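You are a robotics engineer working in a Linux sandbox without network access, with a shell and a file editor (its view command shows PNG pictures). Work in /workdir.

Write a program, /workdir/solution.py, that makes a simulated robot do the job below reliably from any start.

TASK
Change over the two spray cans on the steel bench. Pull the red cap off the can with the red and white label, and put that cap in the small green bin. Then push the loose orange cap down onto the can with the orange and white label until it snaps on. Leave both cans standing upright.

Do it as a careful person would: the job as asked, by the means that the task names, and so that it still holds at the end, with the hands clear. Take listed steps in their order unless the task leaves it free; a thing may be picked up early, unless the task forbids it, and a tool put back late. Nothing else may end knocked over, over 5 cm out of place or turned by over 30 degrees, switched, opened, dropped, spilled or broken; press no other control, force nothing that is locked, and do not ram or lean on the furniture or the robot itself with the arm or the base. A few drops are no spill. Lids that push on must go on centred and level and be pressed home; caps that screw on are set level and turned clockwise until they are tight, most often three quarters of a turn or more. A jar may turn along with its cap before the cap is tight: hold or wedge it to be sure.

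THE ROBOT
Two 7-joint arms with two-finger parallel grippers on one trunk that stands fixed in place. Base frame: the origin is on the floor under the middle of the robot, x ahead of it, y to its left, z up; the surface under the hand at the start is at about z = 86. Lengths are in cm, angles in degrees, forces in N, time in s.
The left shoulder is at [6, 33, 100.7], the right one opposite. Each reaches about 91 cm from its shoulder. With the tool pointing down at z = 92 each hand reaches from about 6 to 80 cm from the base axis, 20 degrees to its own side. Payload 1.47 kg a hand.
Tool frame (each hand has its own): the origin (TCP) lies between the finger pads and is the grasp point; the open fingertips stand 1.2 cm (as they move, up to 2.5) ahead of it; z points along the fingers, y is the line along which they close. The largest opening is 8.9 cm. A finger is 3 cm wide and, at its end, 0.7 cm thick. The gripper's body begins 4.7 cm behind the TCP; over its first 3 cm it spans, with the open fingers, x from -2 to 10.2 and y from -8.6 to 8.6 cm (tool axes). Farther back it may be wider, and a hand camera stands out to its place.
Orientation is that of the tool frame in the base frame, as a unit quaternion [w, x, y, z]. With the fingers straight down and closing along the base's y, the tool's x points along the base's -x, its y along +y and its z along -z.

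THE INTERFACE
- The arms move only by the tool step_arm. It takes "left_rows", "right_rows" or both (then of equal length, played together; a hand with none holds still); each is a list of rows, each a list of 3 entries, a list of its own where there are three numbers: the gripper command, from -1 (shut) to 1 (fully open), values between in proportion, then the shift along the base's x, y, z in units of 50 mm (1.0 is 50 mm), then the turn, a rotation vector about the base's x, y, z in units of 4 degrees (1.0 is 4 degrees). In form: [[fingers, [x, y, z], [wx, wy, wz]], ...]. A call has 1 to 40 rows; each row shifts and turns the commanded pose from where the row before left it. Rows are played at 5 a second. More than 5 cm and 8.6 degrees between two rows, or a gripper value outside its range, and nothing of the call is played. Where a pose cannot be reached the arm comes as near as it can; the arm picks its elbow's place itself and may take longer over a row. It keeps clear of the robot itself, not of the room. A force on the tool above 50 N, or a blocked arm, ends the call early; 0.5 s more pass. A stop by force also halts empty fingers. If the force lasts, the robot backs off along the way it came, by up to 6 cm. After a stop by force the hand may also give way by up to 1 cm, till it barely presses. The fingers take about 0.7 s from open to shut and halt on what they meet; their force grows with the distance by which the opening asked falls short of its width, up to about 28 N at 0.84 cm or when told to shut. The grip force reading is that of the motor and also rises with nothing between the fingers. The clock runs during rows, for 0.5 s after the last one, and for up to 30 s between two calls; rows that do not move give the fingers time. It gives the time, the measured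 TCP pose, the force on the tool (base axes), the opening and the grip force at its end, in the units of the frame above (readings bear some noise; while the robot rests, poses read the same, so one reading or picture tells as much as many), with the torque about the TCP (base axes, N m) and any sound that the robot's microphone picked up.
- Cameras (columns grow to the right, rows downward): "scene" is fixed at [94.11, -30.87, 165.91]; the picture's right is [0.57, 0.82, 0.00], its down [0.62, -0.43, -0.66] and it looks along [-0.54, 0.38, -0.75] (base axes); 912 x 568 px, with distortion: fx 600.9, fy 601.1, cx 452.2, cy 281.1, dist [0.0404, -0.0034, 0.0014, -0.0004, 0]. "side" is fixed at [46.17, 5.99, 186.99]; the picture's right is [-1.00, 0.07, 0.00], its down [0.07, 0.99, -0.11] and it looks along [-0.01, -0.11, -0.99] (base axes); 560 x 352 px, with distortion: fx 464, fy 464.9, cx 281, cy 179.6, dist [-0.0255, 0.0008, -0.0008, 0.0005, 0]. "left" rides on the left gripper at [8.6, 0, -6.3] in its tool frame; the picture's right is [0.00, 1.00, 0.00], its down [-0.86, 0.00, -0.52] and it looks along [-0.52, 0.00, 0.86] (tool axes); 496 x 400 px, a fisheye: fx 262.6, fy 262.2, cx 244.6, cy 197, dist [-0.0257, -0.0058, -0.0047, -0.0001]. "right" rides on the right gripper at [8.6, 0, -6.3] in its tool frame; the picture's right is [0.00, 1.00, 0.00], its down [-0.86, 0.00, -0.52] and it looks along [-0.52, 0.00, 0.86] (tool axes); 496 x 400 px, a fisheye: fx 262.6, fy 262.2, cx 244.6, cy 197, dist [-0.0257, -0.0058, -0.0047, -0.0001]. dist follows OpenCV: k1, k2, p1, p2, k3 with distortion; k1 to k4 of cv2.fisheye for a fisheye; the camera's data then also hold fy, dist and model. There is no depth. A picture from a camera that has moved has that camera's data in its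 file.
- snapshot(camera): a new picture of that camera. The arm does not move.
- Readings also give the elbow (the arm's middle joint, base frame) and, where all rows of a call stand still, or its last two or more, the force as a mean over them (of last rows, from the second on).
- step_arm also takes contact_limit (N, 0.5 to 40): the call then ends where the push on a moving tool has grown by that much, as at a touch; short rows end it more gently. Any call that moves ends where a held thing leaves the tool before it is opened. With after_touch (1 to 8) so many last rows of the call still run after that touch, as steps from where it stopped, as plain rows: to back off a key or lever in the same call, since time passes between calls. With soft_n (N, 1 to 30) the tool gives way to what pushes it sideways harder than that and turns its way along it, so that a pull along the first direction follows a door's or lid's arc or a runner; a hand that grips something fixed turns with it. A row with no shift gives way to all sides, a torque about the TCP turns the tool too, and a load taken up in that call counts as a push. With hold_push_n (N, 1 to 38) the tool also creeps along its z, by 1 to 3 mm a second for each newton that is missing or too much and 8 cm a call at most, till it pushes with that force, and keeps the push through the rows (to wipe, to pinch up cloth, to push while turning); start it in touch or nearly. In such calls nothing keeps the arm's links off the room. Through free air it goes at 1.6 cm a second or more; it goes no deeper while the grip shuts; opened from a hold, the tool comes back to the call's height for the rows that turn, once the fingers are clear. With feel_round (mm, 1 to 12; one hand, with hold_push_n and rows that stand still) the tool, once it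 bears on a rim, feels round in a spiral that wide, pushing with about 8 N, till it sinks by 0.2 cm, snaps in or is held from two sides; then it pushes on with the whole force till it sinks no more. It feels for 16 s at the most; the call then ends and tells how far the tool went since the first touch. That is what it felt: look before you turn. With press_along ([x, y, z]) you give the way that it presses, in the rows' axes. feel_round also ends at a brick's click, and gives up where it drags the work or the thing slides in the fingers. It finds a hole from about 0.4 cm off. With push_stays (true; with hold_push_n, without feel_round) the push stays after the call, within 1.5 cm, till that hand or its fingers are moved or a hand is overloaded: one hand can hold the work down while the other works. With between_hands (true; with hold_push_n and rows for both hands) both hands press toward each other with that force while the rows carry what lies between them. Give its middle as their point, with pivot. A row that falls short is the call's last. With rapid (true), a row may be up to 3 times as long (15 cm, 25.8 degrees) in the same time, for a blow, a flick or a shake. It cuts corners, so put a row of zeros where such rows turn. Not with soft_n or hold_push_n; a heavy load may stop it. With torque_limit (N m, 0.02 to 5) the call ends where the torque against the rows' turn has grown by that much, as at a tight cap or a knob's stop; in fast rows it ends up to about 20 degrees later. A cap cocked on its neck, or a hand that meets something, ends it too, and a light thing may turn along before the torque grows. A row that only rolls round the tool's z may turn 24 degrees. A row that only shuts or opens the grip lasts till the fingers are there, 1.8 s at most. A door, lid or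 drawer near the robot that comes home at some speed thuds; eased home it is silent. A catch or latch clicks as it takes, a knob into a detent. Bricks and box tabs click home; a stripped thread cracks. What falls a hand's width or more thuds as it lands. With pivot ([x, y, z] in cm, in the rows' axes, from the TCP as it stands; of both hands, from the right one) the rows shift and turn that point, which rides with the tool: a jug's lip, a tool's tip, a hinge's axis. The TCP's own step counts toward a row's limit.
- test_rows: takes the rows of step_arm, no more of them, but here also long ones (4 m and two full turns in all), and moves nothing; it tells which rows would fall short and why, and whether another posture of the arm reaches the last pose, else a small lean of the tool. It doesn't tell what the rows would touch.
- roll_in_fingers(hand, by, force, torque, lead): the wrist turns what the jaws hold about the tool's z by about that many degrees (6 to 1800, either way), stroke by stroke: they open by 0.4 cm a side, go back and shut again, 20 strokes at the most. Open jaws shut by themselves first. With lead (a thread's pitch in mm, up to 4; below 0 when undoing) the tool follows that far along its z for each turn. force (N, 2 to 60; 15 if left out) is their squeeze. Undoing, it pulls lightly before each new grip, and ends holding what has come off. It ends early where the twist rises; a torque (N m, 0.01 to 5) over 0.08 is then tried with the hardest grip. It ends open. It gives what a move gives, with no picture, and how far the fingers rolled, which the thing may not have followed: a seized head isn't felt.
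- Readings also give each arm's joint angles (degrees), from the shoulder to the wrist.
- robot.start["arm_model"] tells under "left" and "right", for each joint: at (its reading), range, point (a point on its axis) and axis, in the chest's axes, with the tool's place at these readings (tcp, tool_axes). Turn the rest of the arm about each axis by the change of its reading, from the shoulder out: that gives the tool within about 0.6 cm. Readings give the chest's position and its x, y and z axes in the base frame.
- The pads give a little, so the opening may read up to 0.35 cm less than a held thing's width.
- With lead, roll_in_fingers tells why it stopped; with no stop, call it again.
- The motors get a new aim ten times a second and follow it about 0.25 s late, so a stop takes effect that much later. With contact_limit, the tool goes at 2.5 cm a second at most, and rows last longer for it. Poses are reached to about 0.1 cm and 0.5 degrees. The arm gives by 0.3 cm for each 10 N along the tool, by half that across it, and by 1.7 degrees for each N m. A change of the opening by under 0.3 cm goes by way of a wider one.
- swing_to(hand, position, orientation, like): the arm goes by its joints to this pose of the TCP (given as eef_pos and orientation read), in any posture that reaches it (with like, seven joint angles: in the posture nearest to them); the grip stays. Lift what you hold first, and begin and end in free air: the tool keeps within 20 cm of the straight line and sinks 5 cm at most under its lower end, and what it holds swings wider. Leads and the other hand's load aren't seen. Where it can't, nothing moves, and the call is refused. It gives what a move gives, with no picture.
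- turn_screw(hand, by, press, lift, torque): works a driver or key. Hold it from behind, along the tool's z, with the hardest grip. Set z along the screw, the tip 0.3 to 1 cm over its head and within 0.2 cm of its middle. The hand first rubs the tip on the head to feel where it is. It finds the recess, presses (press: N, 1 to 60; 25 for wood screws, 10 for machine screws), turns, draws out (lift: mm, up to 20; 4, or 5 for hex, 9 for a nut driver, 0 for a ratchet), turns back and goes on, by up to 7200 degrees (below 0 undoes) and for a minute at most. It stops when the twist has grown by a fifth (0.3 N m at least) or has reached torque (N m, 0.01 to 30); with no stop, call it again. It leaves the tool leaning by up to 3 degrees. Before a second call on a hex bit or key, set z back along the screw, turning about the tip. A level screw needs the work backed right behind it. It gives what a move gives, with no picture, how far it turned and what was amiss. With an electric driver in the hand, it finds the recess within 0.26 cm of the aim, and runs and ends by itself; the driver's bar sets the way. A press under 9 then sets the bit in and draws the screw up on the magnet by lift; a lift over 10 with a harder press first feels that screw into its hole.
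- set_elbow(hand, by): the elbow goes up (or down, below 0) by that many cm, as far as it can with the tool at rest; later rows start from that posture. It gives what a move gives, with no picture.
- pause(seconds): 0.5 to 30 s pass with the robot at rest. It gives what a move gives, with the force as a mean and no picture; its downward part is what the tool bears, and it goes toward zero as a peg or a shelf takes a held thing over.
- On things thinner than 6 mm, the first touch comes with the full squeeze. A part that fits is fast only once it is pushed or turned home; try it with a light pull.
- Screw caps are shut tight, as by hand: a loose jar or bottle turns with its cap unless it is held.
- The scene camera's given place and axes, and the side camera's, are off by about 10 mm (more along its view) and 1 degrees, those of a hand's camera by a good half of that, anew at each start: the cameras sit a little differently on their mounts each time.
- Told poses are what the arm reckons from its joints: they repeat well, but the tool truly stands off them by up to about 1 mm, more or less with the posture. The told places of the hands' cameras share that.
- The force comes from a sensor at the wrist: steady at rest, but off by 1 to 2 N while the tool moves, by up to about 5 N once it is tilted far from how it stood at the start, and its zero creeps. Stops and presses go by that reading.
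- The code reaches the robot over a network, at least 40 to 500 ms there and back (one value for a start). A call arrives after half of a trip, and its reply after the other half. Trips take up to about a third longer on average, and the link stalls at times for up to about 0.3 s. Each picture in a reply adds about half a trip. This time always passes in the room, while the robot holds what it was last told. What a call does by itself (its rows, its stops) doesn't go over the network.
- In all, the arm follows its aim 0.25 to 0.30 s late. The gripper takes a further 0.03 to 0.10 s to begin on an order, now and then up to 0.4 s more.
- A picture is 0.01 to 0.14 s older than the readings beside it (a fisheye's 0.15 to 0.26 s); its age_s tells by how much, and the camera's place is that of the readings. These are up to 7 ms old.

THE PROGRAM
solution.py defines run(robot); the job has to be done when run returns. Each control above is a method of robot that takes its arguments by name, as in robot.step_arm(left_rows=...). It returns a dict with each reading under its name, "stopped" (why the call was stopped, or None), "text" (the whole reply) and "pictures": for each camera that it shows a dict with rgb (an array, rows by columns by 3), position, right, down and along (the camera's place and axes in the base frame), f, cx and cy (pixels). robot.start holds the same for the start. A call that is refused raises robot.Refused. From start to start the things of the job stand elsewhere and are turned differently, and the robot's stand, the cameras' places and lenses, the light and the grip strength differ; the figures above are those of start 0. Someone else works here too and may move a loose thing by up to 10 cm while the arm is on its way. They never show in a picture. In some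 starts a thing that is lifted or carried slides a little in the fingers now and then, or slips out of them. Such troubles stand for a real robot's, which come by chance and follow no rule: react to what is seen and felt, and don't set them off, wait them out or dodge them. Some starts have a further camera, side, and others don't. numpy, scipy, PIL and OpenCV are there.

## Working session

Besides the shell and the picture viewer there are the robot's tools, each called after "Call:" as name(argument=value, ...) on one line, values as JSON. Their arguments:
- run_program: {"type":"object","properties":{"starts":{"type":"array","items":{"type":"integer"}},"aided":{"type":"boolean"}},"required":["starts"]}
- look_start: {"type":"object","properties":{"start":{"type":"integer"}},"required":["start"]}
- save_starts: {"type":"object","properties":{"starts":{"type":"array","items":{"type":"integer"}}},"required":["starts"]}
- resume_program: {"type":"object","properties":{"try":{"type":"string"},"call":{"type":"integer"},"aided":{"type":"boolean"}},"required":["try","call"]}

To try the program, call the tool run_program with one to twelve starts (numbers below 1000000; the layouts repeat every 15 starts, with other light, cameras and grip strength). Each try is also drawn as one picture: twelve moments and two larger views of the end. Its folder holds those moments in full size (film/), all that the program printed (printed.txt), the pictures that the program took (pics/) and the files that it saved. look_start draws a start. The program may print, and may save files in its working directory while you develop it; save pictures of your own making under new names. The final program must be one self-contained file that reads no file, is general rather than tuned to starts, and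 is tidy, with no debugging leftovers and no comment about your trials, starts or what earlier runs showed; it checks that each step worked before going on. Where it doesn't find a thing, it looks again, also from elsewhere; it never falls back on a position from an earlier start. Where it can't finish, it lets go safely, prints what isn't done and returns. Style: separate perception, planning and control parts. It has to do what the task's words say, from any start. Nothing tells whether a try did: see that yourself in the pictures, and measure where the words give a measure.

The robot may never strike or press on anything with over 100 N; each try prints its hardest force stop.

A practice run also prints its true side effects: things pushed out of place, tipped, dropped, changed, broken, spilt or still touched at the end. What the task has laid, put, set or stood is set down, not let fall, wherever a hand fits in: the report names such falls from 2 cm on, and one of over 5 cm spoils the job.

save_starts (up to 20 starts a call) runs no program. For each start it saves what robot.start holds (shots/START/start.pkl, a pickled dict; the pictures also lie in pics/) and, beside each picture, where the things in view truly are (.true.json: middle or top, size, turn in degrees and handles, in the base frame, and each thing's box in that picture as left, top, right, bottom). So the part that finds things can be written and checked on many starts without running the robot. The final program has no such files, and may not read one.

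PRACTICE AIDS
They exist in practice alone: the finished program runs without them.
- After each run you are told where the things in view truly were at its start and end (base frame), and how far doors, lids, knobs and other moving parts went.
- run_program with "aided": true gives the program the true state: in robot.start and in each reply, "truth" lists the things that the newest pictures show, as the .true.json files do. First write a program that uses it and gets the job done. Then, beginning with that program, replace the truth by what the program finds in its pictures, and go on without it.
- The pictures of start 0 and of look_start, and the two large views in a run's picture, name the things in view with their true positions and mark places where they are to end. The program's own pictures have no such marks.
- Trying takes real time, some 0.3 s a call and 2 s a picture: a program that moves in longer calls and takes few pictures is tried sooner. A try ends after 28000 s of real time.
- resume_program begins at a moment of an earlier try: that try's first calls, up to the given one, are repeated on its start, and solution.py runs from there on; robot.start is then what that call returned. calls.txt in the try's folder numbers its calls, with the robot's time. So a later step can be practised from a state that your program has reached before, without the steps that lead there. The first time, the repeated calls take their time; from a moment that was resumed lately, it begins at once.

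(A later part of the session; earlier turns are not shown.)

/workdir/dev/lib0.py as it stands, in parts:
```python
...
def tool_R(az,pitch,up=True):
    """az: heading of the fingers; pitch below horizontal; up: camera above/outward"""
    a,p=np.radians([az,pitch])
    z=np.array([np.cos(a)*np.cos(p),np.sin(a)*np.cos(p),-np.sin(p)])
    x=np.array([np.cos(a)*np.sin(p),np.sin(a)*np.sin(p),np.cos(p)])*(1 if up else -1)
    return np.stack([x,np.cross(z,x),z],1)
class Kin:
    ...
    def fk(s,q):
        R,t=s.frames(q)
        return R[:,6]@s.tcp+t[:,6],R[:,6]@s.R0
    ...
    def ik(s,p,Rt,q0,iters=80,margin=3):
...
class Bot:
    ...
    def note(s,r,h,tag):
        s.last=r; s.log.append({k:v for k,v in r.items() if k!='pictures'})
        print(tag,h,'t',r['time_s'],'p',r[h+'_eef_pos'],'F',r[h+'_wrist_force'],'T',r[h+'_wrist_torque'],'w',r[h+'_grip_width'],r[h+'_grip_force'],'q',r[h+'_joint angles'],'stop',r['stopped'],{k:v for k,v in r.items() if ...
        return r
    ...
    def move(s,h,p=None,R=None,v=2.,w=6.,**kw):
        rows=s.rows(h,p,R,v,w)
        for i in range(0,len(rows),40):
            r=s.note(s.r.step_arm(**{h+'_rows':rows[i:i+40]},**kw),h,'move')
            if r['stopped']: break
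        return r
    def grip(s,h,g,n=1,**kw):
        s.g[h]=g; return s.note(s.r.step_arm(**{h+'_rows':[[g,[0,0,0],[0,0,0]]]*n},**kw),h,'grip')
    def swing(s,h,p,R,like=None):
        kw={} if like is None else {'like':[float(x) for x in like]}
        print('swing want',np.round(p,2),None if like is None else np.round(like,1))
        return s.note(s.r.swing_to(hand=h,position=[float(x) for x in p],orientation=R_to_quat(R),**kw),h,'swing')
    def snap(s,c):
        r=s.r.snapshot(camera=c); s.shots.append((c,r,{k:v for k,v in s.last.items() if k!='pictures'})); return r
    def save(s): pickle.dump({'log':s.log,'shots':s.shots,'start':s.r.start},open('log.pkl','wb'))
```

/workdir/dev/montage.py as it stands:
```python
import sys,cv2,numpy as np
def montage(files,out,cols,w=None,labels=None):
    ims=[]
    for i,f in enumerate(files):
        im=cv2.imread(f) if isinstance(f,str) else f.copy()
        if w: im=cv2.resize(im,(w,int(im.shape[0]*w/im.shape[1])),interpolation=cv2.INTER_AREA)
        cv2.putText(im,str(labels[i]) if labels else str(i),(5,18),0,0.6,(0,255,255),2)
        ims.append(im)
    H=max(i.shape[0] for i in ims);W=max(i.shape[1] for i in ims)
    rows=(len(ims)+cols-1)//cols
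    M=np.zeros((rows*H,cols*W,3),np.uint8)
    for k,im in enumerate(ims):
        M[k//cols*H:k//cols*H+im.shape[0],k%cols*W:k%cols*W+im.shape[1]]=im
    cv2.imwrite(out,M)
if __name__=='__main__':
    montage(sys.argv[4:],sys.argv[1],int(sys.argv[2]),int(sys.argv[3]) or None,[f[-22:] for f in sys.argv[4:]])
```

View /workdir/dev/m1.png

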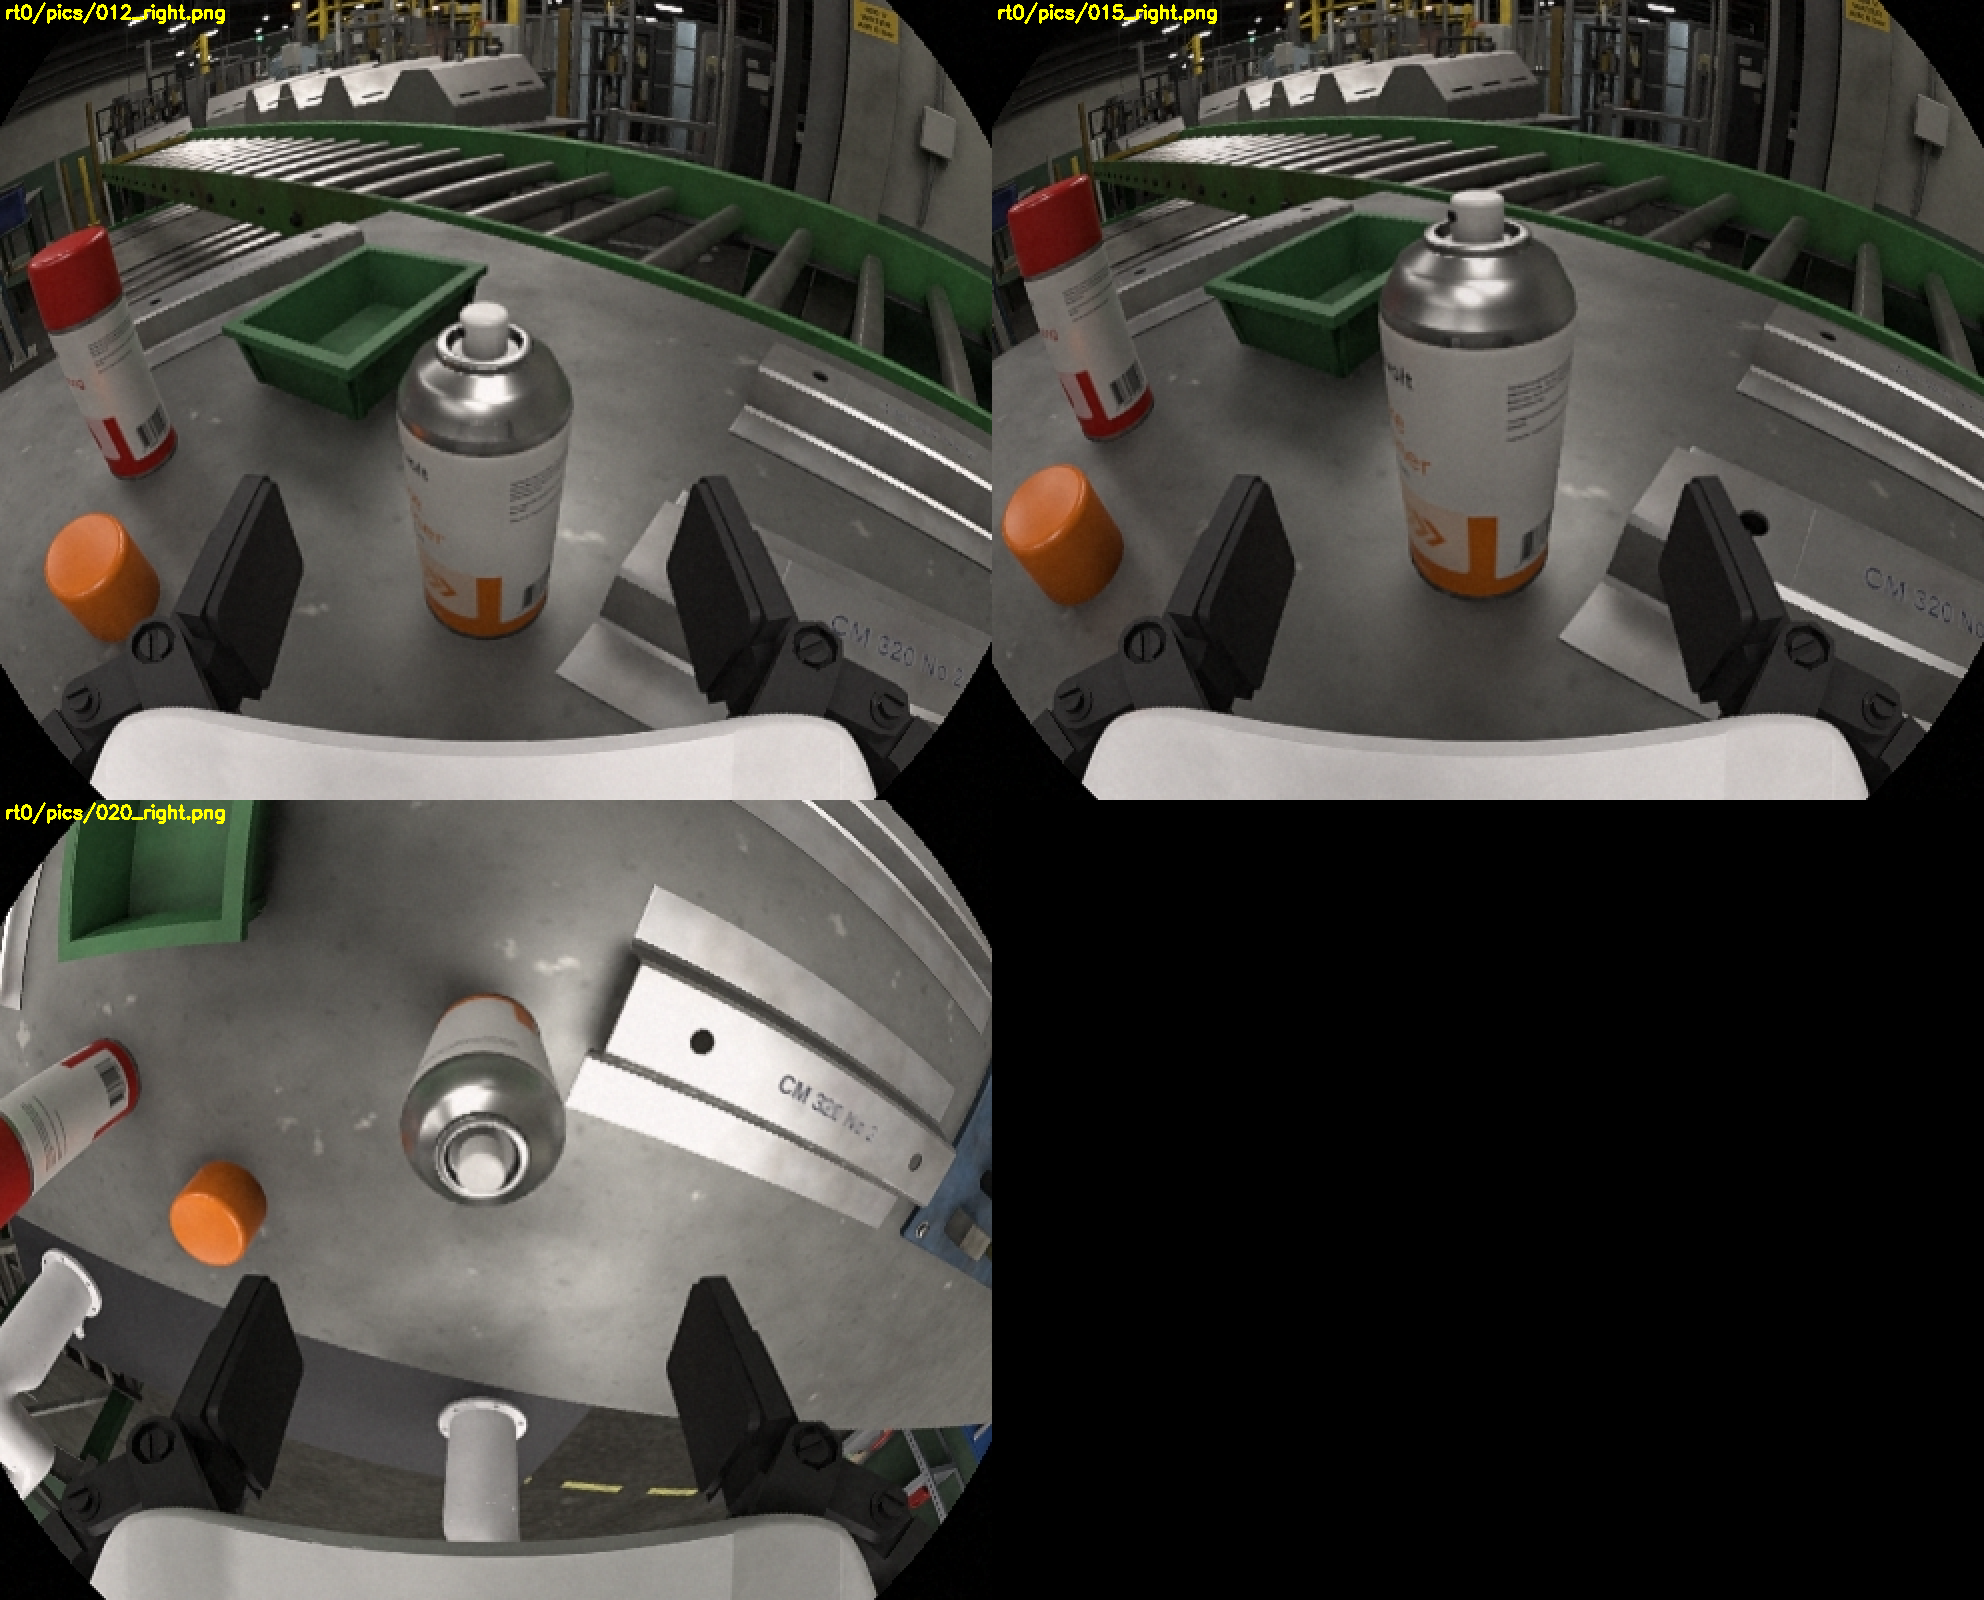

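View /workdir/runs/002_start0/pics/016_scene.png

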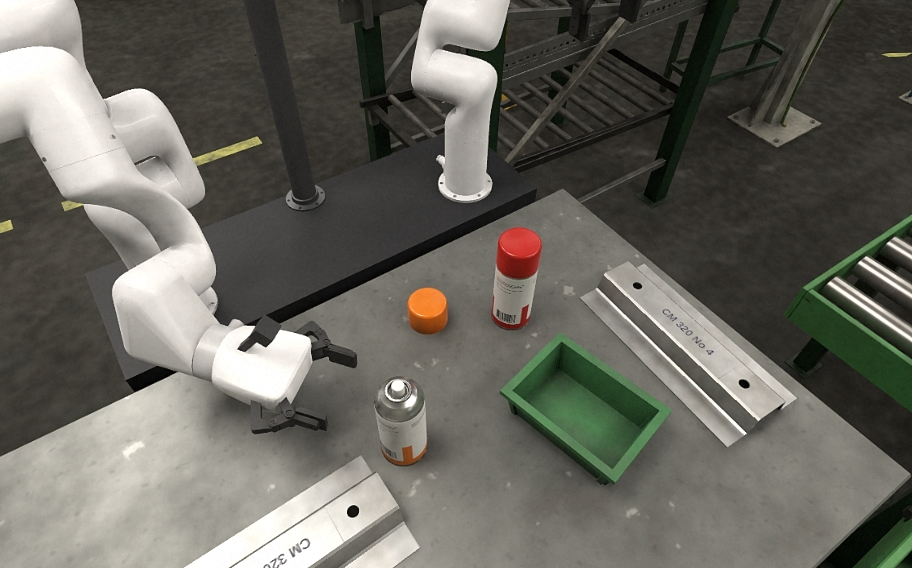

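```bash
cd /workdir; cat >> dev/lib0.py <<'E'
    def joints(s,h,q1,p=None,R=None,step=45):
        k=s.k[h]; q0=s.q(h); n=int(np.ceil(np.abs((q1-q0)*[1,1,1,1,1,1,.3]).max()/step))
        for i in range(1,n+1):
            q=q0+(q1-q0)*i/n; pp,RR=k.fk(q); pp,RR=pp[0],RR[0]
            if i==n and p is not None: pp,RR=p,R
            s.swing(h,pp,RR,q)
    def go(s,h,p,R,like=None):
        rng=np.random.default_rng(0); p=np.array(p,float)
        k=s.k[h]; q0=s.q(h) if like is None else np.array(like,float)
        q,e=k.ik(p,R,np.vstack([q0,q0+rng.normal(0,40,(100,7))]))
        q=q[e<.05]
        if not len(q): print('no ik'); return False
        q=q[np.argmin(np.linalg.norm(q-q0,axis=1))]
        try: s.joints(h,q,p,R)
        except s.r.Refused as ex: print('refused',ex); return False
        return True
E
cat > dev/e2.py <<'E'
def run(robot):
    np.set_printoptions(suppress=True,precision=2,linewidth=200)
    b=Bot(robot)
    cam=robot.start['pictures']['scene']; C=cam['position']; al=cam['along']; rt=cam['right']; dn=cam['down']
    r=b.move('left',[36,35,125])
    z=rt/np.linalg.norm(rt); al=al/np.linalg.norm(al)
    p=C+al*48+rt*12
    for ang in (90,180,270,0):
        x=Rot.from_rotvec(z*np.radians(ang)).apply(al)
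        R=np.stack([x,np.cross(z,x),z],1)
        if b.go('right',p,R,[31.8,23.3,-22.5,72.8,103.2,45.1,-145+(ang-90)%360]):
            b.note(robot.pause(seconds=0.5),'right','pause')
            b.snap('scene'); b.snap('side')
            if ang in(0,):
                for g in (0.48,-1,1):
                    b.grip('right',g,4); 
                    if g<1: b.snap('scene'); b.snap('right')
    # hold and pull
    b.go('right',[45,-15,120],tool_R(-90,90),[20,0,0,80,0,80,90])
    RL=tool_R(-70,8); c=np.array([49,12,94.])
    b.go('left',c-10*RL[:,2]+[0,0,18],RL,[39.6,3.7,-36.3,151.6,119.5,73.4,-156.8])
    b.move('left',c-10*RL[:,2],RL); b.snap('left'); b.snap('scene')
    b.move('left',c,RL,v=1); b.grip('left',-1,3); b.snap('left')
    RR=tool_R(-70,90)
    b.move('right',[49,12,112],RR); b.snap('right')
    b.move('right',[49,12,102],RR,v=1); b.grip('right',-1,3); b.snap('scene'); b.snap('right'); b.snap('left')
    for i in range(14):
        r=b.note(robot.step_arm(right_rows=[[-1,[0,0,.03],[0,0,0]]]),'right','pull'); print('   left',r['left_wrist_force'],r['left_eef_pos'])
    b.move('right',[49,12,110],RR,v=1); r=b.snap('scene'); print(r['truth']); b.snap('right'); b.snap('left')
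    b.save()
E
cat dev/lib0.py dev/e2.py > solution.py
```

```text
(no output)
```

Call:
run_program(starts=[0], aided=true)

```text
start 0: the program ran to its end; ended at 60 s after 58 calls; force stops 0; side effects: lube is still touched; lube/cap is still touched; picture: runs/003_start0/film.png
truly, at the start (base frame, cm): penetrating oil can middle [49.0, 12.0, 94.1], turned -90.0 degrees; lid middle [49.0, 12.0, 101.3], turned -90.0 degrees; small green bin middle [70.0, 8.2, 89.0], turned 13.0 degrees; brake cleaner can middle [59.0, -14.8, 94.1], turned -110.0 degrees; lid middle [42.0, 0.0, 88.3], turned -90.0 degrees
truly, at the end (base frame, cm): penetrating oil can middle [48.9, 11.9, 94.1], turned -91.0 degrees; lid middle [49.0, 12.0, 109.3], turned -84.0 degrees; small green bin middle [70.0, 8.2, 89.0], turned 13.0 degrees; brake cleaner can middle [59.0, -14.8, 94.1], turned -110.0 degrees; lid middle [42.0, 0.0, 88.3], turned -90.0 degrees; steel cross member middle [69.0, 31.0, 87.9], turned -2.0 degrees
{"right joints allow a turn about the tool's z of": [60.0, -310.0]}
   left [-1.7, 2.5, -1.2] [48.94, 11.92, 93.96]
pull right t 54.4 p [48.99, 12.05, 103.5] F [-0.2, 0.1, -0.5] T [-0.01, -0.02, 0.0] w 6.51 26.1 q [44.9, 32.0, 2.3, 62.0, -1.2, 86.0, 116.9] stop None {"right joints allow a turn about the tool's z of": [60.0, -310.0]}
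   left [-1.5, 2.4, -1.3] [48.94, 11.92, 93.96]
pull right t 55.2 p [48.99, 12.04, 103.63] F [-0.1, 0.5, -0.2] T [-0.07, -0.01, -0.01] w 6.51 26.0 q [44.9, 32.0, 2.3, 61.7, -1.2, 86.2, 116.9] stop None {"right joints allow a turn about the tool's z of": [60.0, -310.0]}
   left [-1.6, 2.6, -1.2] [48.94, 11.92, 93.96]
pull right t 56.0 p [48.99, 12.03, 103.78] F [-0.3, 0.2, -0.1] T [-0.03, -0.05, -0.01] w 6.51 26.3 q [44.9, 32.1, 2.3, 61.3, -1.2, 86.6, 116.9] stop None {"right joints allow a turn about the tool's z of": [60.0, -310.0]}
   left [-1.2, 2.8, -2.0] [48.94, 11.92, 93.96]
pull right t 56.8 p [48.98, 12.04, 103.9] F [-0.3, 0.1, -0.3] T [-0.01, -0.04, -0.01] w 6.51 25.9 q [44.9, 32.1, 2.3, 61.1, -1.2, 86.8, 116.9] stop None {"right joints allow a turn about the tool's z of": [60.0, -310.0]}
   left [-1.4, 2.5, -1.5] [48.94, 11.92, 93.96]
pull right t 57.5 p [48.98, 12.03, 104.11] F [-0.4, 0.1, 0.1] T [-0.02, -0.06, -0.01] w 6.51 26.5 q [44.9, 32.2, 2.3, 60.6, -1.2, 87.2, 116.9] stop None {"right joints allow a turn about the tool's z of": [60.0, -310.0]}
   left [-1.4, 2.4, -0.8] [48.94, 11.92, 93.96]
move right t 59.3 p [49.0, 12.06, 109.99] F [-0.4, -0.1, -0.1] T [0.01, -0.05, -0.01] w 6.51 25.8 q [45.5, 40.0, 2.1, 37.8, -1.4, 102.2, 116.8] stop None {"right joints allow a turn about the tool's z of": [60.0, -300.0]}
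[{'name': 'penetrating oil can', 'centre': [48.9, 11.9, 94.1], 'size': [6.6, 6.6, 16.2], 'yaw': -91.0, 'tilt': 0, 'foot_top_z': [86.0, 102.2]}, {'name': 'lid', 'centre': [49.0, 12.0, 109.3], 'size': [6.6, 6.6, 4.6], 'yaw': -84.0, 'tilt': 0, 'foot_top_z': [107.0, 111.6]}, {'name': 'small green bin', 'centre': [70.0, 8.2, 89.0], 'size': [19.0, 14.0, 6.0], 'yaw': 13.0, 'tilt': 0, 'foot_top_z': [86.0, 92.0]}, {'name': 'brake cleaner can', 'centre': [59.0, -14.8, 94.1], 'size': [6.6, 6.6, 16.2], 'yaw': -110.0, 'tilt': 0, 'foot_top_z': [86.0, 102.1]}, {'name': 'lid', 'centre': [42.0, 0.0, 88.3], 'size': [6.6, 6.6, 4.6], 'yaw': -90.0, 'tilt': 0, 'foot_top_z': [86.0, 90.5]}, {'name': 'steel cross member', 'centre': [69.0, 31.0, 87.9], 'size': [32.0, 15.0, 3.8], 'yaw': -2.0, 'tilt': 0, 'foot_top_z': [86.0, 89.7]}]
```

```bash
cd /workdir; sed -e 's/{"[a-z]* joints allow[^]]*]//' runs/003_start0/printed.txt | cut -c1-230 | head -100; ls runs/003_start0/pics/*.png; python3 dev/montage.py dev/m1.png 2 0 $(ls runs/003_start0/pics/*scene.png | tail -n +2 | head -6)
```

```text
move left t 2.8 p [35.99, 34.94, 124.99] F [0.2, -0.3, 0.0] T [0.04, 0.01, 0.01] w 8.88 0.1 q [59.0, -32.4, -33.8, 89.8, -19.4, 116.5, -159.4] stop None }
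swing want [ 42.02   0.33 124.63] [  54.2   -5.6  -24.    86.    28.7   85.5 -141.9]
swing right t 4.4 p [42.05, 0.34, 124.59] F [0.0, 0.8, -0.2] T [-0.04, -0.03, 0.05] w 8.88 0.0 q [54.2, -5.4, -24.0, 85.6, 28.5, 85.8, -141.9] stop None {}
swing want [ 56.46   6.01 129.98] [  43.     8.8  -23.2   79.4   65.9   65.3 -143.4]
swing right t 6.0 p [56.45, 5.98, 130.01] F [0.2, 0.1, 1.0] T [-0.06, 0.01, 0.11] w 8.88 0.0 q [46.4, 9.2, -27.4, 79.2, 66.7, 66.0, -143.7] stop None {}
swing want [ 74.95  -2.93 129.85] [  31.8   23.3  -22.5   72.8  103.2   45.1 -145. ]
refused it found no way there; nothing moved
swing want [ 74.95  -2.93 129.85] [ 31.8  23.3 -22.5  72.8 103.2  45.1 -55. ]
refused it found no way there; nothing moved
swing want [ 65.72   3.45 131.16] [ 39.1  16.3 -24.9  76.   84.9  55.5 -54.3]
swing right t 8.8 p [65.77, 3.41, 131.13] F [-0.1, -0.3, 1.3] T [-0.1, 0.05, 0.09] w 8.88 0.0 q [35.4, 15.9, -20.1, 76.0, 83.6, 54.6, -54.4] stop None {}
swing want [ 74.95  -2.93 129.85] [ 31.8  23.3 -22.5  72.8 103.2  45.1  35. ]
swing right t 11.4 p [75.02, -2.92, 129.86] F [-0.1, -1.0, 1.7] T [-0.15, 0.14, 0.16] w 8.88 0.1 q [27.7, 22.9, -16.6, 72.6, 101.3, 43.5, 34.4] stop None {}
pause right t 12.5 p [74.92, -2.91, 129.83] F [-0.4, -1.2, 1.5] T [-0.13, 0.13, 0.14] w 8.88 0.1 q [27.8, 22.7, -16.5, 72.7, 101.4, 43.5, 34.4] stop None {}
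swing want [ 74.95  -2.93 129.85] [ 31.8  23.3 -22.5  72.8 103.2  45.1 125. ]
swing right t 15.3 p [74.92, -2.9, 129.83] F [-0.6, -0.7, 1.6] T [-0.15, 0.14, 0.06] w 8.88 0.0 q [29.6, 22.9, -19.1, 72.8, 102.0, 43.9, 124.7] stop None {}
pause right t 16.3 p [74.92, -2.91, 129.83] F [-0.5, -0.6, 1.8] T [-0.17, 0.15, 0.07] w 8.88 0.1 q [29.6, 22.9, -19.1, 72.8, 102.0, 43.9, 124.6] stop None {}
grip right t 18.0 p [74.92, -2.91, 129.83] F [-0.3, -0.9, 1.5] T [-0.14, 0.13, 0.12] w 6.59 0.1 q [29.6, 22.9, -19.1, 72.8, 102.0, 43.9, 124.6] stop None }
grip right t 20.2 p [74.92, -2.91, 129.83] F [-0.1, -0.8, 1.6] T [-0.15, 0.14, 0.13] w 0.0 22.7 q [29.6, 22.9, -19.1, 72.8, 102.0, 43.9, 124.6] stop None }
grip right t 22.4 p [74.92, -2.91, 129.83] F [-0.3, -0.7, 1.7] T [-0.16, 0.15, 0.11] w 8.88 0.0 q [29.6, 22.9, -19.1, 72.8, 102.0, 43.9, 124.6] stop None }
swing want [ 62.93   2.09 128.14] [ 26.9  14.  -11.7  76.   68.1  63.1 121.3]
swing right t 23.9 p [62.91, 2.06, 128.17] F [0.3, -0.3, 1.2] T [-0.07, 0.04, 0.13] w 8.88 0.2 q [26.1, 13.9, -10.7, 76.0, 67.6, 62.8, 121.5] stop None {}
swing want [ 52.15  -2.17 122.27] [ 24.1   5.1  -4.2  79.2  34.1  82.2 117.9]
swing right t 25.3 p [52.12, -2.17, 122.31] F [0.6, 0.3, 0.2] T [0.0, 0.05, 0.1] w 8.88 0.0 q [29.9, 4.9, -10.6, 79.6, 35.1, 82.1, 117.5] stop None {}
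swing want [ 45. -15. 120.] [ 21.4  -3.8   3.2  82.3   0.2 101.4 114.6]
swing right t 26.8 p [45.0, -15.03, 119.95] F [-0.5, 0.4, -0.1] T [-0.06, -0.07, -0.01] w 8.88 0.1 q [32.3, -3.9, -7.3, 82.5, -0.3, 101.3, 115.1] stop None {}
swing want [ 35.17  23.75 119.06] [  44.9  -31.2  -32.   107.6   12.3  101.2 -144.7]
swing left t 28.3 p [35.21, 23.74, 119.07] F [-0.2, 1.2, -0.2] T [-0.17, -0.05, 0.03] w 8.88 0.1 q [45.1, -31.1, -32.2, 107.4, 12.2, 101.2, -144.8] stop None {}
swing want [ 38.31  17.69 116.98] [  30.8  -30.   -30.3  125.3   44.1   85.8 -130. ]
swing left t 29.7 p [38.29, 17.66, 116.99] F [-0.7, 2.2, -0.9] T [-0.32, -0.07, 0.11] w 8.88 0.0 q [31.0, -30.0, -30.5, 125.4, 44.2, 85.8, -129.9] stop None {}
swing want [ 45.61  21.31 113.39] [  16.7  -28.9  -28.5  143.1   75.8   70.4 -115.3]
swing left t 31.1 p [45.65, 21.29, 113.35] F [-1.5, 2.4, -1.6] T [-0.29, -0.12, 0.08] w 8.88 0.0 q [16.4, -28.5, -28.4, 142.8, 75.7, 70.8, -115.3] stop None {}
move left t 33.5 p [45.65, 21.36, 95.42] F [-1.2, 2.4, -1.3] T [-0.28, -0.11, 0.03] w 8.88 0.1 q [18.6, -2.2, -36.5, 149.7, 87.1, 80.7, -147.7] stop None }
move left t 36.4 p [48.92, 11.93, 93.97] F [-1.2, 2.4, -1.4] T [-0.28, -0.11, 0.02] w 8.88 0.1 q [26.9, 4.3, -26.6, 145.8, 104.8, 74.2, -149.9] stop None }
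grip left t 37.8 p [48.92, 11.92, 93.98] F [-1.6, 2.4, -0.8] T [-0.31, -0.11, 0.05] w 6.55 28.2 q [26.9, 4.3, -26.5, 145.8, 104.8, 74.2, -149.9] stop None }
move right t 41.5 p [48.86, 11.17, 112.26] F [-0.3, 0.2, 0.6] T [-0.03, -0.04, -0.01] w 8.88 0.1 q [45.3, 45.7, 2.5, 23.4, -2.0, 110.7, 116.8] stop None {'right hand out of reach, approached as far as the arm can': 'row 15 (row 15
move right t 44.4 p [48.99, 12.02, 102.0] F [-0.3, -0.1, 0.1] T [0.01, -0.04, 0.0] w 8.88 0.0 q [44.9, 31.5, 2.3, 65.2, -1.3, 83.4, 117.0] stop None }
grip right t 46.0 p [48.89, 11.99, 102.02] F [-1.4, -0.4, 0.0] T [-0.08, -0.04, -0.04] w 6.59 28.0 q [44.9, 31.4, 2.3, 65.3, -1.2, 83.5, 117.0] stop None }
pull right t 47.1 p [48.91, 11.99, 102.02] F [-1.9, -0.4, -1.6] T [-0.07, -0.08, -0.02] w 6.59 27.5 q [44.9, 31.5, 2.3, 65.1, -1.2, 83.7, 117.0] stop None }
   left [0.3, 3.6, -1.2] [48.95, 11.95, 93.99]
pull right t 47.9 p [48.92, 12.03, 102.03] F [-2.0, -1.4, -3.3] T [-0.08, 0.0, -0.02] w 6.59 27.7 q [44.9, 31.7, 2.3, 64.7, -1.2, 83.9, 117.0] stop None }
   left [0.5, 4.2, -0.6] [48.96, 11.97, 94.0]
pull right t 48.7 p [48.96, 11.98, 102.15] F [-2.5, -1.3, -6.3] T [-0.09, -0.02, -0.04] w 6.59 27.6 q [44.9, 31.6, 2.3, 64.6, -1.3, 84.1, 117.0] stop None }
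   left [0.5, 4.1, 2.2] [48.98, 11.95, 94.11]
pull right t 49.5 p [48.92, 11.98, 102.24] F [-1.5, -0.9, -8.6] T [-0.08, -0.04, -0.02] w 6.59 27.4 q [44.9, 31.6, 2.3, 64.6, -1.3, 84.1, 117.0] stop None }
   left [-0.1, 3.9, 4.2] [48.99, 11.93, 94.21]
pull right t 50.4 p [48.98, 12.06, 102.87] F [-0.5, 0.1, 0.3] T [-0.01, -0.08, 0.0] w 6.51 26.2 q [44.9, 31.7, 2.3, 63.4, -1.2, 84.9, 116.9] stop None , 'heard': 'pop'}
   left [-1.9, 3.2, -1.1] [48.89, 11.89, 93.96]
pull right t 51.2 p [48.98, 12.06, 102.91] F [-0.6, 0.5, -0.1] T [-0.07, -0.08, 0.0] w 6.51 25.7 q [44.9, 31.7, 2.3, 63.4, -1.2, 84.9, 116.9] stop None }
   left [-1.7, 2.7, -2.0] [48.93, 11.91, 93.96]
pull right t 52.0 p [48.99, 12.06, 103.01] F [-0.5, 0.1, 0.0] T [-0.02, -0.08, 0.0] w 6.51 26.5 q [44.9, 31.7, 2.3, 63.2, -1.2, 85.1, 116.9] stop None }
   left [-1.6, 2.9, -1.7] [48.93, 11.92, 93.96]
pull right t 52.8 p [48.97, 12.05, 103.15] F [-0.3, 0.1, -0.2] T [-0.01, -0.05, 0.0] w 6.51 26.5 q [44.9, 31.8, 2.3, 62.7, -1.2, 85.5, 116.9] stop None }
   left [-1.7, 2.4, -1.8] [48.94, 11.92, 93.96]
pull right t 53.6 p [48.99, 12.04, 103.32] F [-0.3, 0.2, -0.3] T [-0.03, -0.04, 0.0] w 6.51 26.2 q [44.9, 31.8, 2.3, 62.5, -1.2, 85.6, 116.9] stop None }
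   left [-1.7, 2.5, -1.2] [48.94, 11.92, 93.96]
pull right t 54.4 p [48.99, 12.05, 103.5] F [-0.2, 0.1, -0.5] T [-0.01, -0.02, 0.0] w 6.51 26.1 q [44.9, 32.0, 2.3, 62.0, -1.2, 86.0, 116.9] stop None }
   left [-1.5, 2.4, -1.3] [48.94, 11.92, 93.96]
pull right t 55.2 p [48.99, 12.04, 103.63] F [-0.1, 0.5, -0.2] T [-0.07, -0.01, -0.01] w 6.51 26.0 q [44.9, 32.0, 2.3, 61.7, -1.2, 86.2, 116.9] stop None }
   left [-1.6, 2.6, -1.2] [48.94, 11.92, 93.96]
pull right t 56.0 p [48.99, 12.03, 103.78] F [-0.3, 0.2, -0.1] T [-0.03, -0.05, -0.01] w 6.51 26.3 q [44.9, 32.1, 2.3, 61.3, -1.2, 86.6, 116.9] stop None }
   left [-1.2, 2.8, -2.0] [48.94, 11.92, 93.96]
pull right t 56.8 p [48.98, 12.04, 103.9] F [-0.3, 0.1, -0.3] T [-0.01, -0.04, -0.01] w 6.51 25.9 q [44.9, 32.1, 2.3, 61.1, -1.2, 86.8, 116.9] stop None }
   left [-1.4, 2.5, -1.5] [48.94, 11.92, 93.96]
pull right t 57.5 p [48.98, 12.03, 104.11] F [-0.4, 0.1, 0.1] T [-0.02, -0.06, -0.01] w 6.51 26.5 q [44.9, 32.2, 2.3, 60.6, -1.2, 87.2, 116.9] stop None }
   left [-1.4, 2.4, -0.8] [48.94, 11.92, 93.96]
move right t 59.3 p [49.0, 12.06, 109.99] F [-0.4, -0.1, -0.1] T [0.01, -0.05, -0.01] w 6.51 25.8 q [45.5, 40.0, 2.1, 37.8, -1.4, 102.2, 116.8] stop None }
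[{'name': 'penetrating oil can', 'centre': [48.9, 11.9, 94.1], 'size': [6.6, 6.6, 16.2], 'yaw': -91.0, 'tilt': 0, 'foot_top_z': [86.0, 102.2]}, {'name': 'lid', 'centre': [49.0, 12.0, 109.3], 'size': [6.6, 6.6, 4.6], 'yaw': -84.0, 
runs/003_start0/pics/000_left.png
runs/003_start0/pics/000_right.png
runs/003_start0/pics/000_scene.png
runs/003_start0/pics/000_side.png
runs/003_start0/pics/011_scene.png
runs/003_start0/pics/012_side.png
runs/003_start0/pics/015_scene.png
runs/003_start0/pics/016_side.png
runs/003_start0/pics/018_scene.png
runs/003_start0/pics/019_right.png
runs/003_start0/pics/021_scene.png
runs/003_start0/pics/022_right.png
runs/003_start0/pics/033_left.png
runs/003_start0/pics/034_scene.png
runs/003_start0/pics/037_left.png
runs/003_start0/pics/040_right.png
runs/003_start0/pics/043_scene.png
runs/003_start0/pics/044_right.png
runs/003_start0/pics/045_left.png
runs/003_start0/pics/063_scene.png
runs/003_start0/pics/064_right.png
runs/003_start0/pics/065_left.png
```

View /workdir/dev/m1.png

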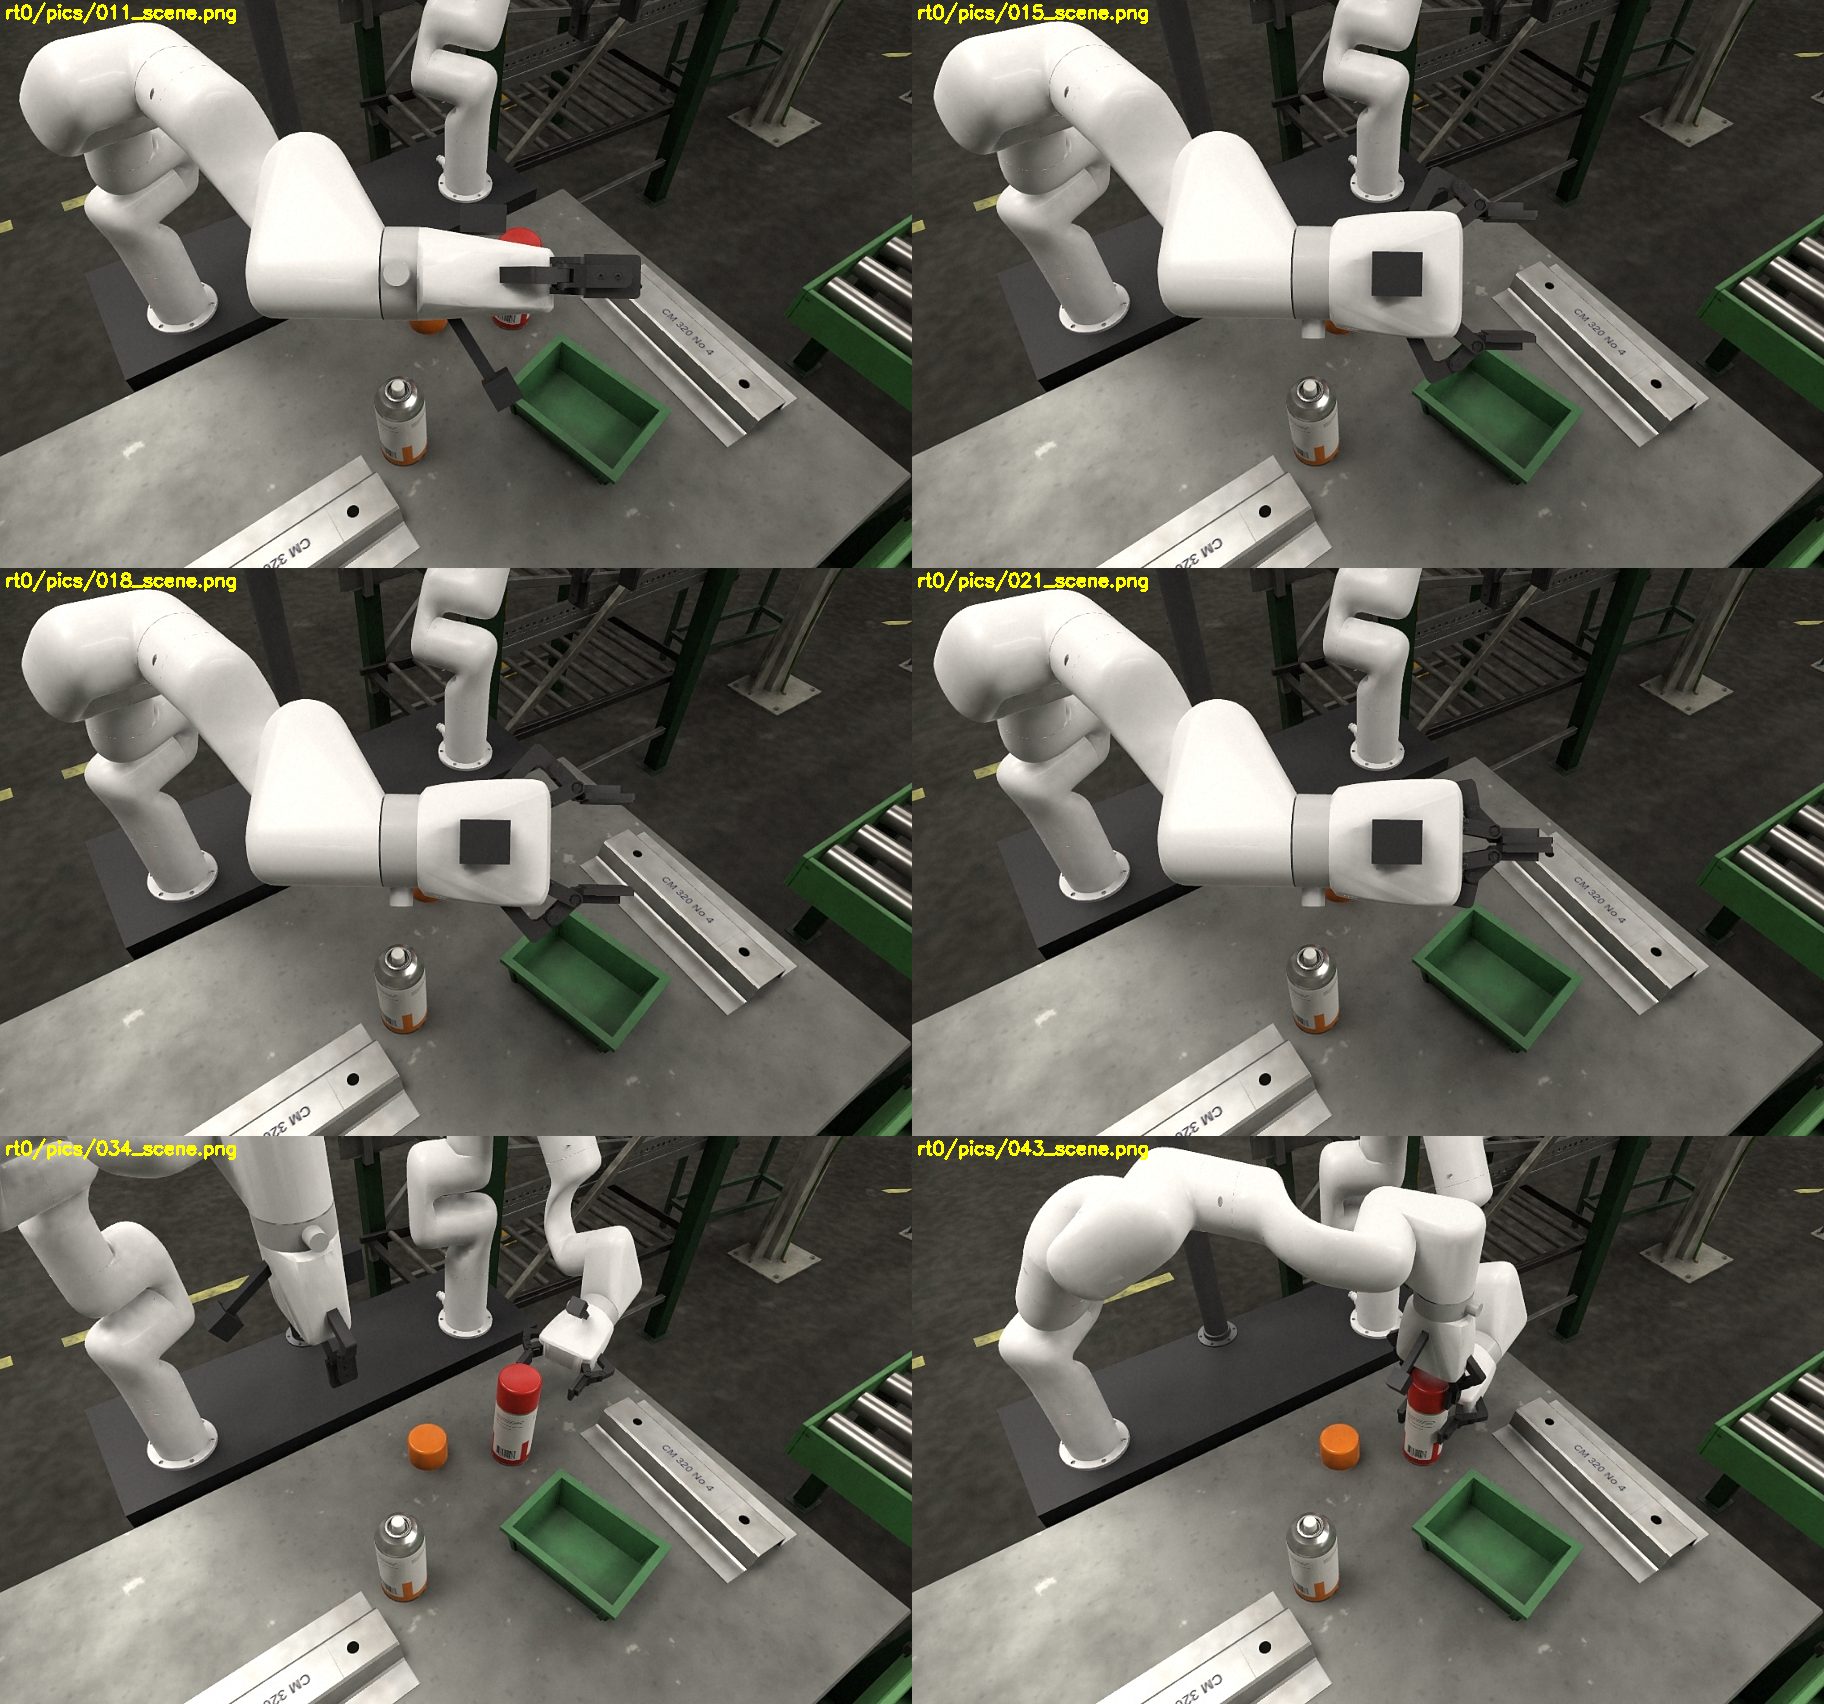

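```bash
cd /workdir; cat > dev/e3.py <<'E'
def run(robot):
    np.set_printoptions(suppress=True,precision=2,linewidth=200)
    b=Bot(robot)
    def tr():
        r=b.snap('scene')
        print('TRUTH',[(t['name'][:5],t['centre'],t['tilt'],t['foot_top_z']) for t in r['truth'] if abs(t['centre'][1]+14.8)<6])
        return np.array([t['centre'] for t in r['truth'] if t['name'].startswith('brake')][0])
    r=b.move('left',[36,35,125])
    RR=tool_R(20,90)
    b.go('right',[42,0,112],RR,[40,0,0,80,0,80,0])
    b.move('right',[42,0,89],RR,v=1.5); b.grip('right',-1,3); b.snap('right')
    b.move('right',[42,0,108],RR); b.snap('right')
    c=np.array([59,-14.8,0])
    for off,lim in ((1.2,4),(0.7,6),(0.3,40)):
        p=np.array([c[0]+off,c[1],108])
        b.move('right',p,RR); b.snap('right'); p[2]=104.5
        b.move('right',p,RR); b.snap('right')
        for i in range(28):
            r=b.note(robot.step_arm(right_rows=[[-1,[0,0,-.03],[0,0,0]]]),'right','push')
            if r['right_wrist_force'][2]>lim or r['stopped']: break
        c=tr(); b.snap('right')
        if lim<40: p[2]=108; b.move('right',p,RR); c=tr()
    b.grip('right',1,3); p[2]=110; b.move('right',p,RR); tr(); b.snap('right')
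    b.save()
E
cat dev/lib0.py dev/e3.py > solution.py
```

```text
(no output)
```

Call:
run_program(starts=[0], aided=true)

```text
start 0: the program ran to its end; ended at 51 s after 60 calls; force stops 0; side effects: none; picture: runs/004_start0/film.png
truly, at the start (base frame, cm): penetrating oil can middle [49.0, 12.0, 94.1], turned -90.0 degrees; lid middle [49.0, 12.0, 101.3], turned -90.0 degrees; small green bin middle [70.0, 8.2, 89.0], turned 13.0 degrees; brake cleaner can middle [59.0, -14.8, 94.1], turned -110.0 degrees; lid middle [42.0, 0.0, 88.3], turned -90.0 degrees
truly, at the end (base frame, cm): penetrating oil can middle [49.0, 12.0, 94.1], turned -90.0 degrees; lid middle [49.0, 12.0, 101.3], turned -90.0 degrees; small green bin middle [70.0, 8.2, 89.0], turned 13.0 degrees; brake cleaner can middle [59.0, -14.8, 94.1], turned -110.0 degrees; lid middle [50.8, -7.9, 88.3], turned -66.0 degrees; steel cross member middle [65.0, -36.5, 87.9], turned -89.0 degrees; steel cross member middle [87.0, -37.0, 87.9], turned -92.0 degrees
.0, -1.7, 27.0] T [-0.17, 0.35, -0.01] w 0.0 22.4 q [33.0, 17.6, -17.5, 82.6, 5.2, 80.0, -4.4] stop None {"right joints allow a turn about the tool's z of": [210.0, -170.0]}
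push right t 41.5 p [59.4, -14.82, 104.58] F [-7.4, -2.3, 29.9] T [-0.22, 0.4, 0.02] w 0.0 22.4 q [33.0, 17.4, -17.5, 82.9, 5.2, 79.8, -4.4] stop None {"right joints allow a turn about the tool's z of": [210.0, -170.0]}
push right t 42.2 p [59.43, -14.79, 104.58] F [-7.8, -2.5, 30.7] T [-0.12, 0.42, -0.01] w 0.0 21.9 q [33.0, 17.5, -17.4, 82.7, 5.2, 79.8, -4.4] stop None {"right joints allow a turn about the tool's z of": [210.0, -170.0]}
push right t 43.0 p [59.33, -14.85, 104.58] F [-7.9, -2.5, 32.5] T [-0.14, 0.48, -0.06] w 0.0 21.7 q [33.0, 17.2, -17.5, 83.2, 5.2, 79.5, -4.4] stop None {"right joints allow a turn about the tool's z of": [210.0, -170.0]}
push right t 43.8 p [59.37, -14.84, 104.6] F [-8.5, -3.2, 34.2] T [-0.06, 0.49, -0.1] w 0.0 22.0 q [33.0, 17.3, -17.4, 83.1, 5.1, 79.5, -4.4] stop None {"right joints allow a turn about the tool's z of": [210.0, -170.0]}
push right t 44.6 p [59.35, -14.85, 104.59] F [-8.6, -3.5, 36.8] T [-0.07, 0.57, 0.03] w 0.0 21.9 q [33.0, 17.1, -17.4, 83.3, 5.1, 79.3, -4.4] stop None {"right joints allow a turn about the tool's z of": [210.0, -170.0]}
push right t 45.4 p [59.4, -14.8, 104.61] F [-9.3, -3.2, 38.2] T [-0.16, 0.55, 0.05] w 0.0 22.4 q [33.0, 17.3, -17.4, 83.1, 5.1, 79.4, -4.4] stop None {"right joints allow a turn about the tool's z of": [210.0, -170.0]}
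push right t 46.2 p [59.36, -14.82, 104.6] F [-9.8, -3.9, 39.8] T [-0.31, 0.5, 0.05] w 0.0 22.3 q [33.0, 17.1, -17.4, 83.4, 5.1, 79.2, -4.4] stop None {"right joints allow a turn about the tool's z of": [210.0, -170.0]}
push right t 47.0 p [59.4, -14.8, 104.61] F [-10.5, -3.9, 42.8] T [-0.13, 0.59, 0.03] w 0.0 21.7 q [33.0, 17.1, -17.4, 83.3, 5.1, 79.1, -4.4] stop None {"right joints allow a turn about the tool's z of": [210.0, -170.0]}
TRUTH [('brake', [59.1, -14.8, 94.1], 1, [86.0, 102.2])]
grip right t 50.0 p [59.53, -14.73, 104.67] F [-0.2, 0.2, -0.1] T [-0.02, -0.04, 0.0] w 8.88 0.1 q [32.8, 17.2, -17.1, 83.0, 5.0, 79.4, -4.3] stop None {"right joints allow a turn about the tool's z of": [200.0, -170.0]}
move right t 51.2 p [59.12, -14.89, 106.66] F [-0.2, 0.2, -0.4] T [-0.03, -0.02, 0.0] w 8.88 0.1 q [31.9, 18.9, -16.8, 76.9, 5.2, 86.1, -4.4] stop None {"right joints allow a turn about the tool's z of": [190.0, -170.0]}
TRUTH [('brake', [59.0, -14.8, 94.1], 0, [86.0, 102.1])]
```

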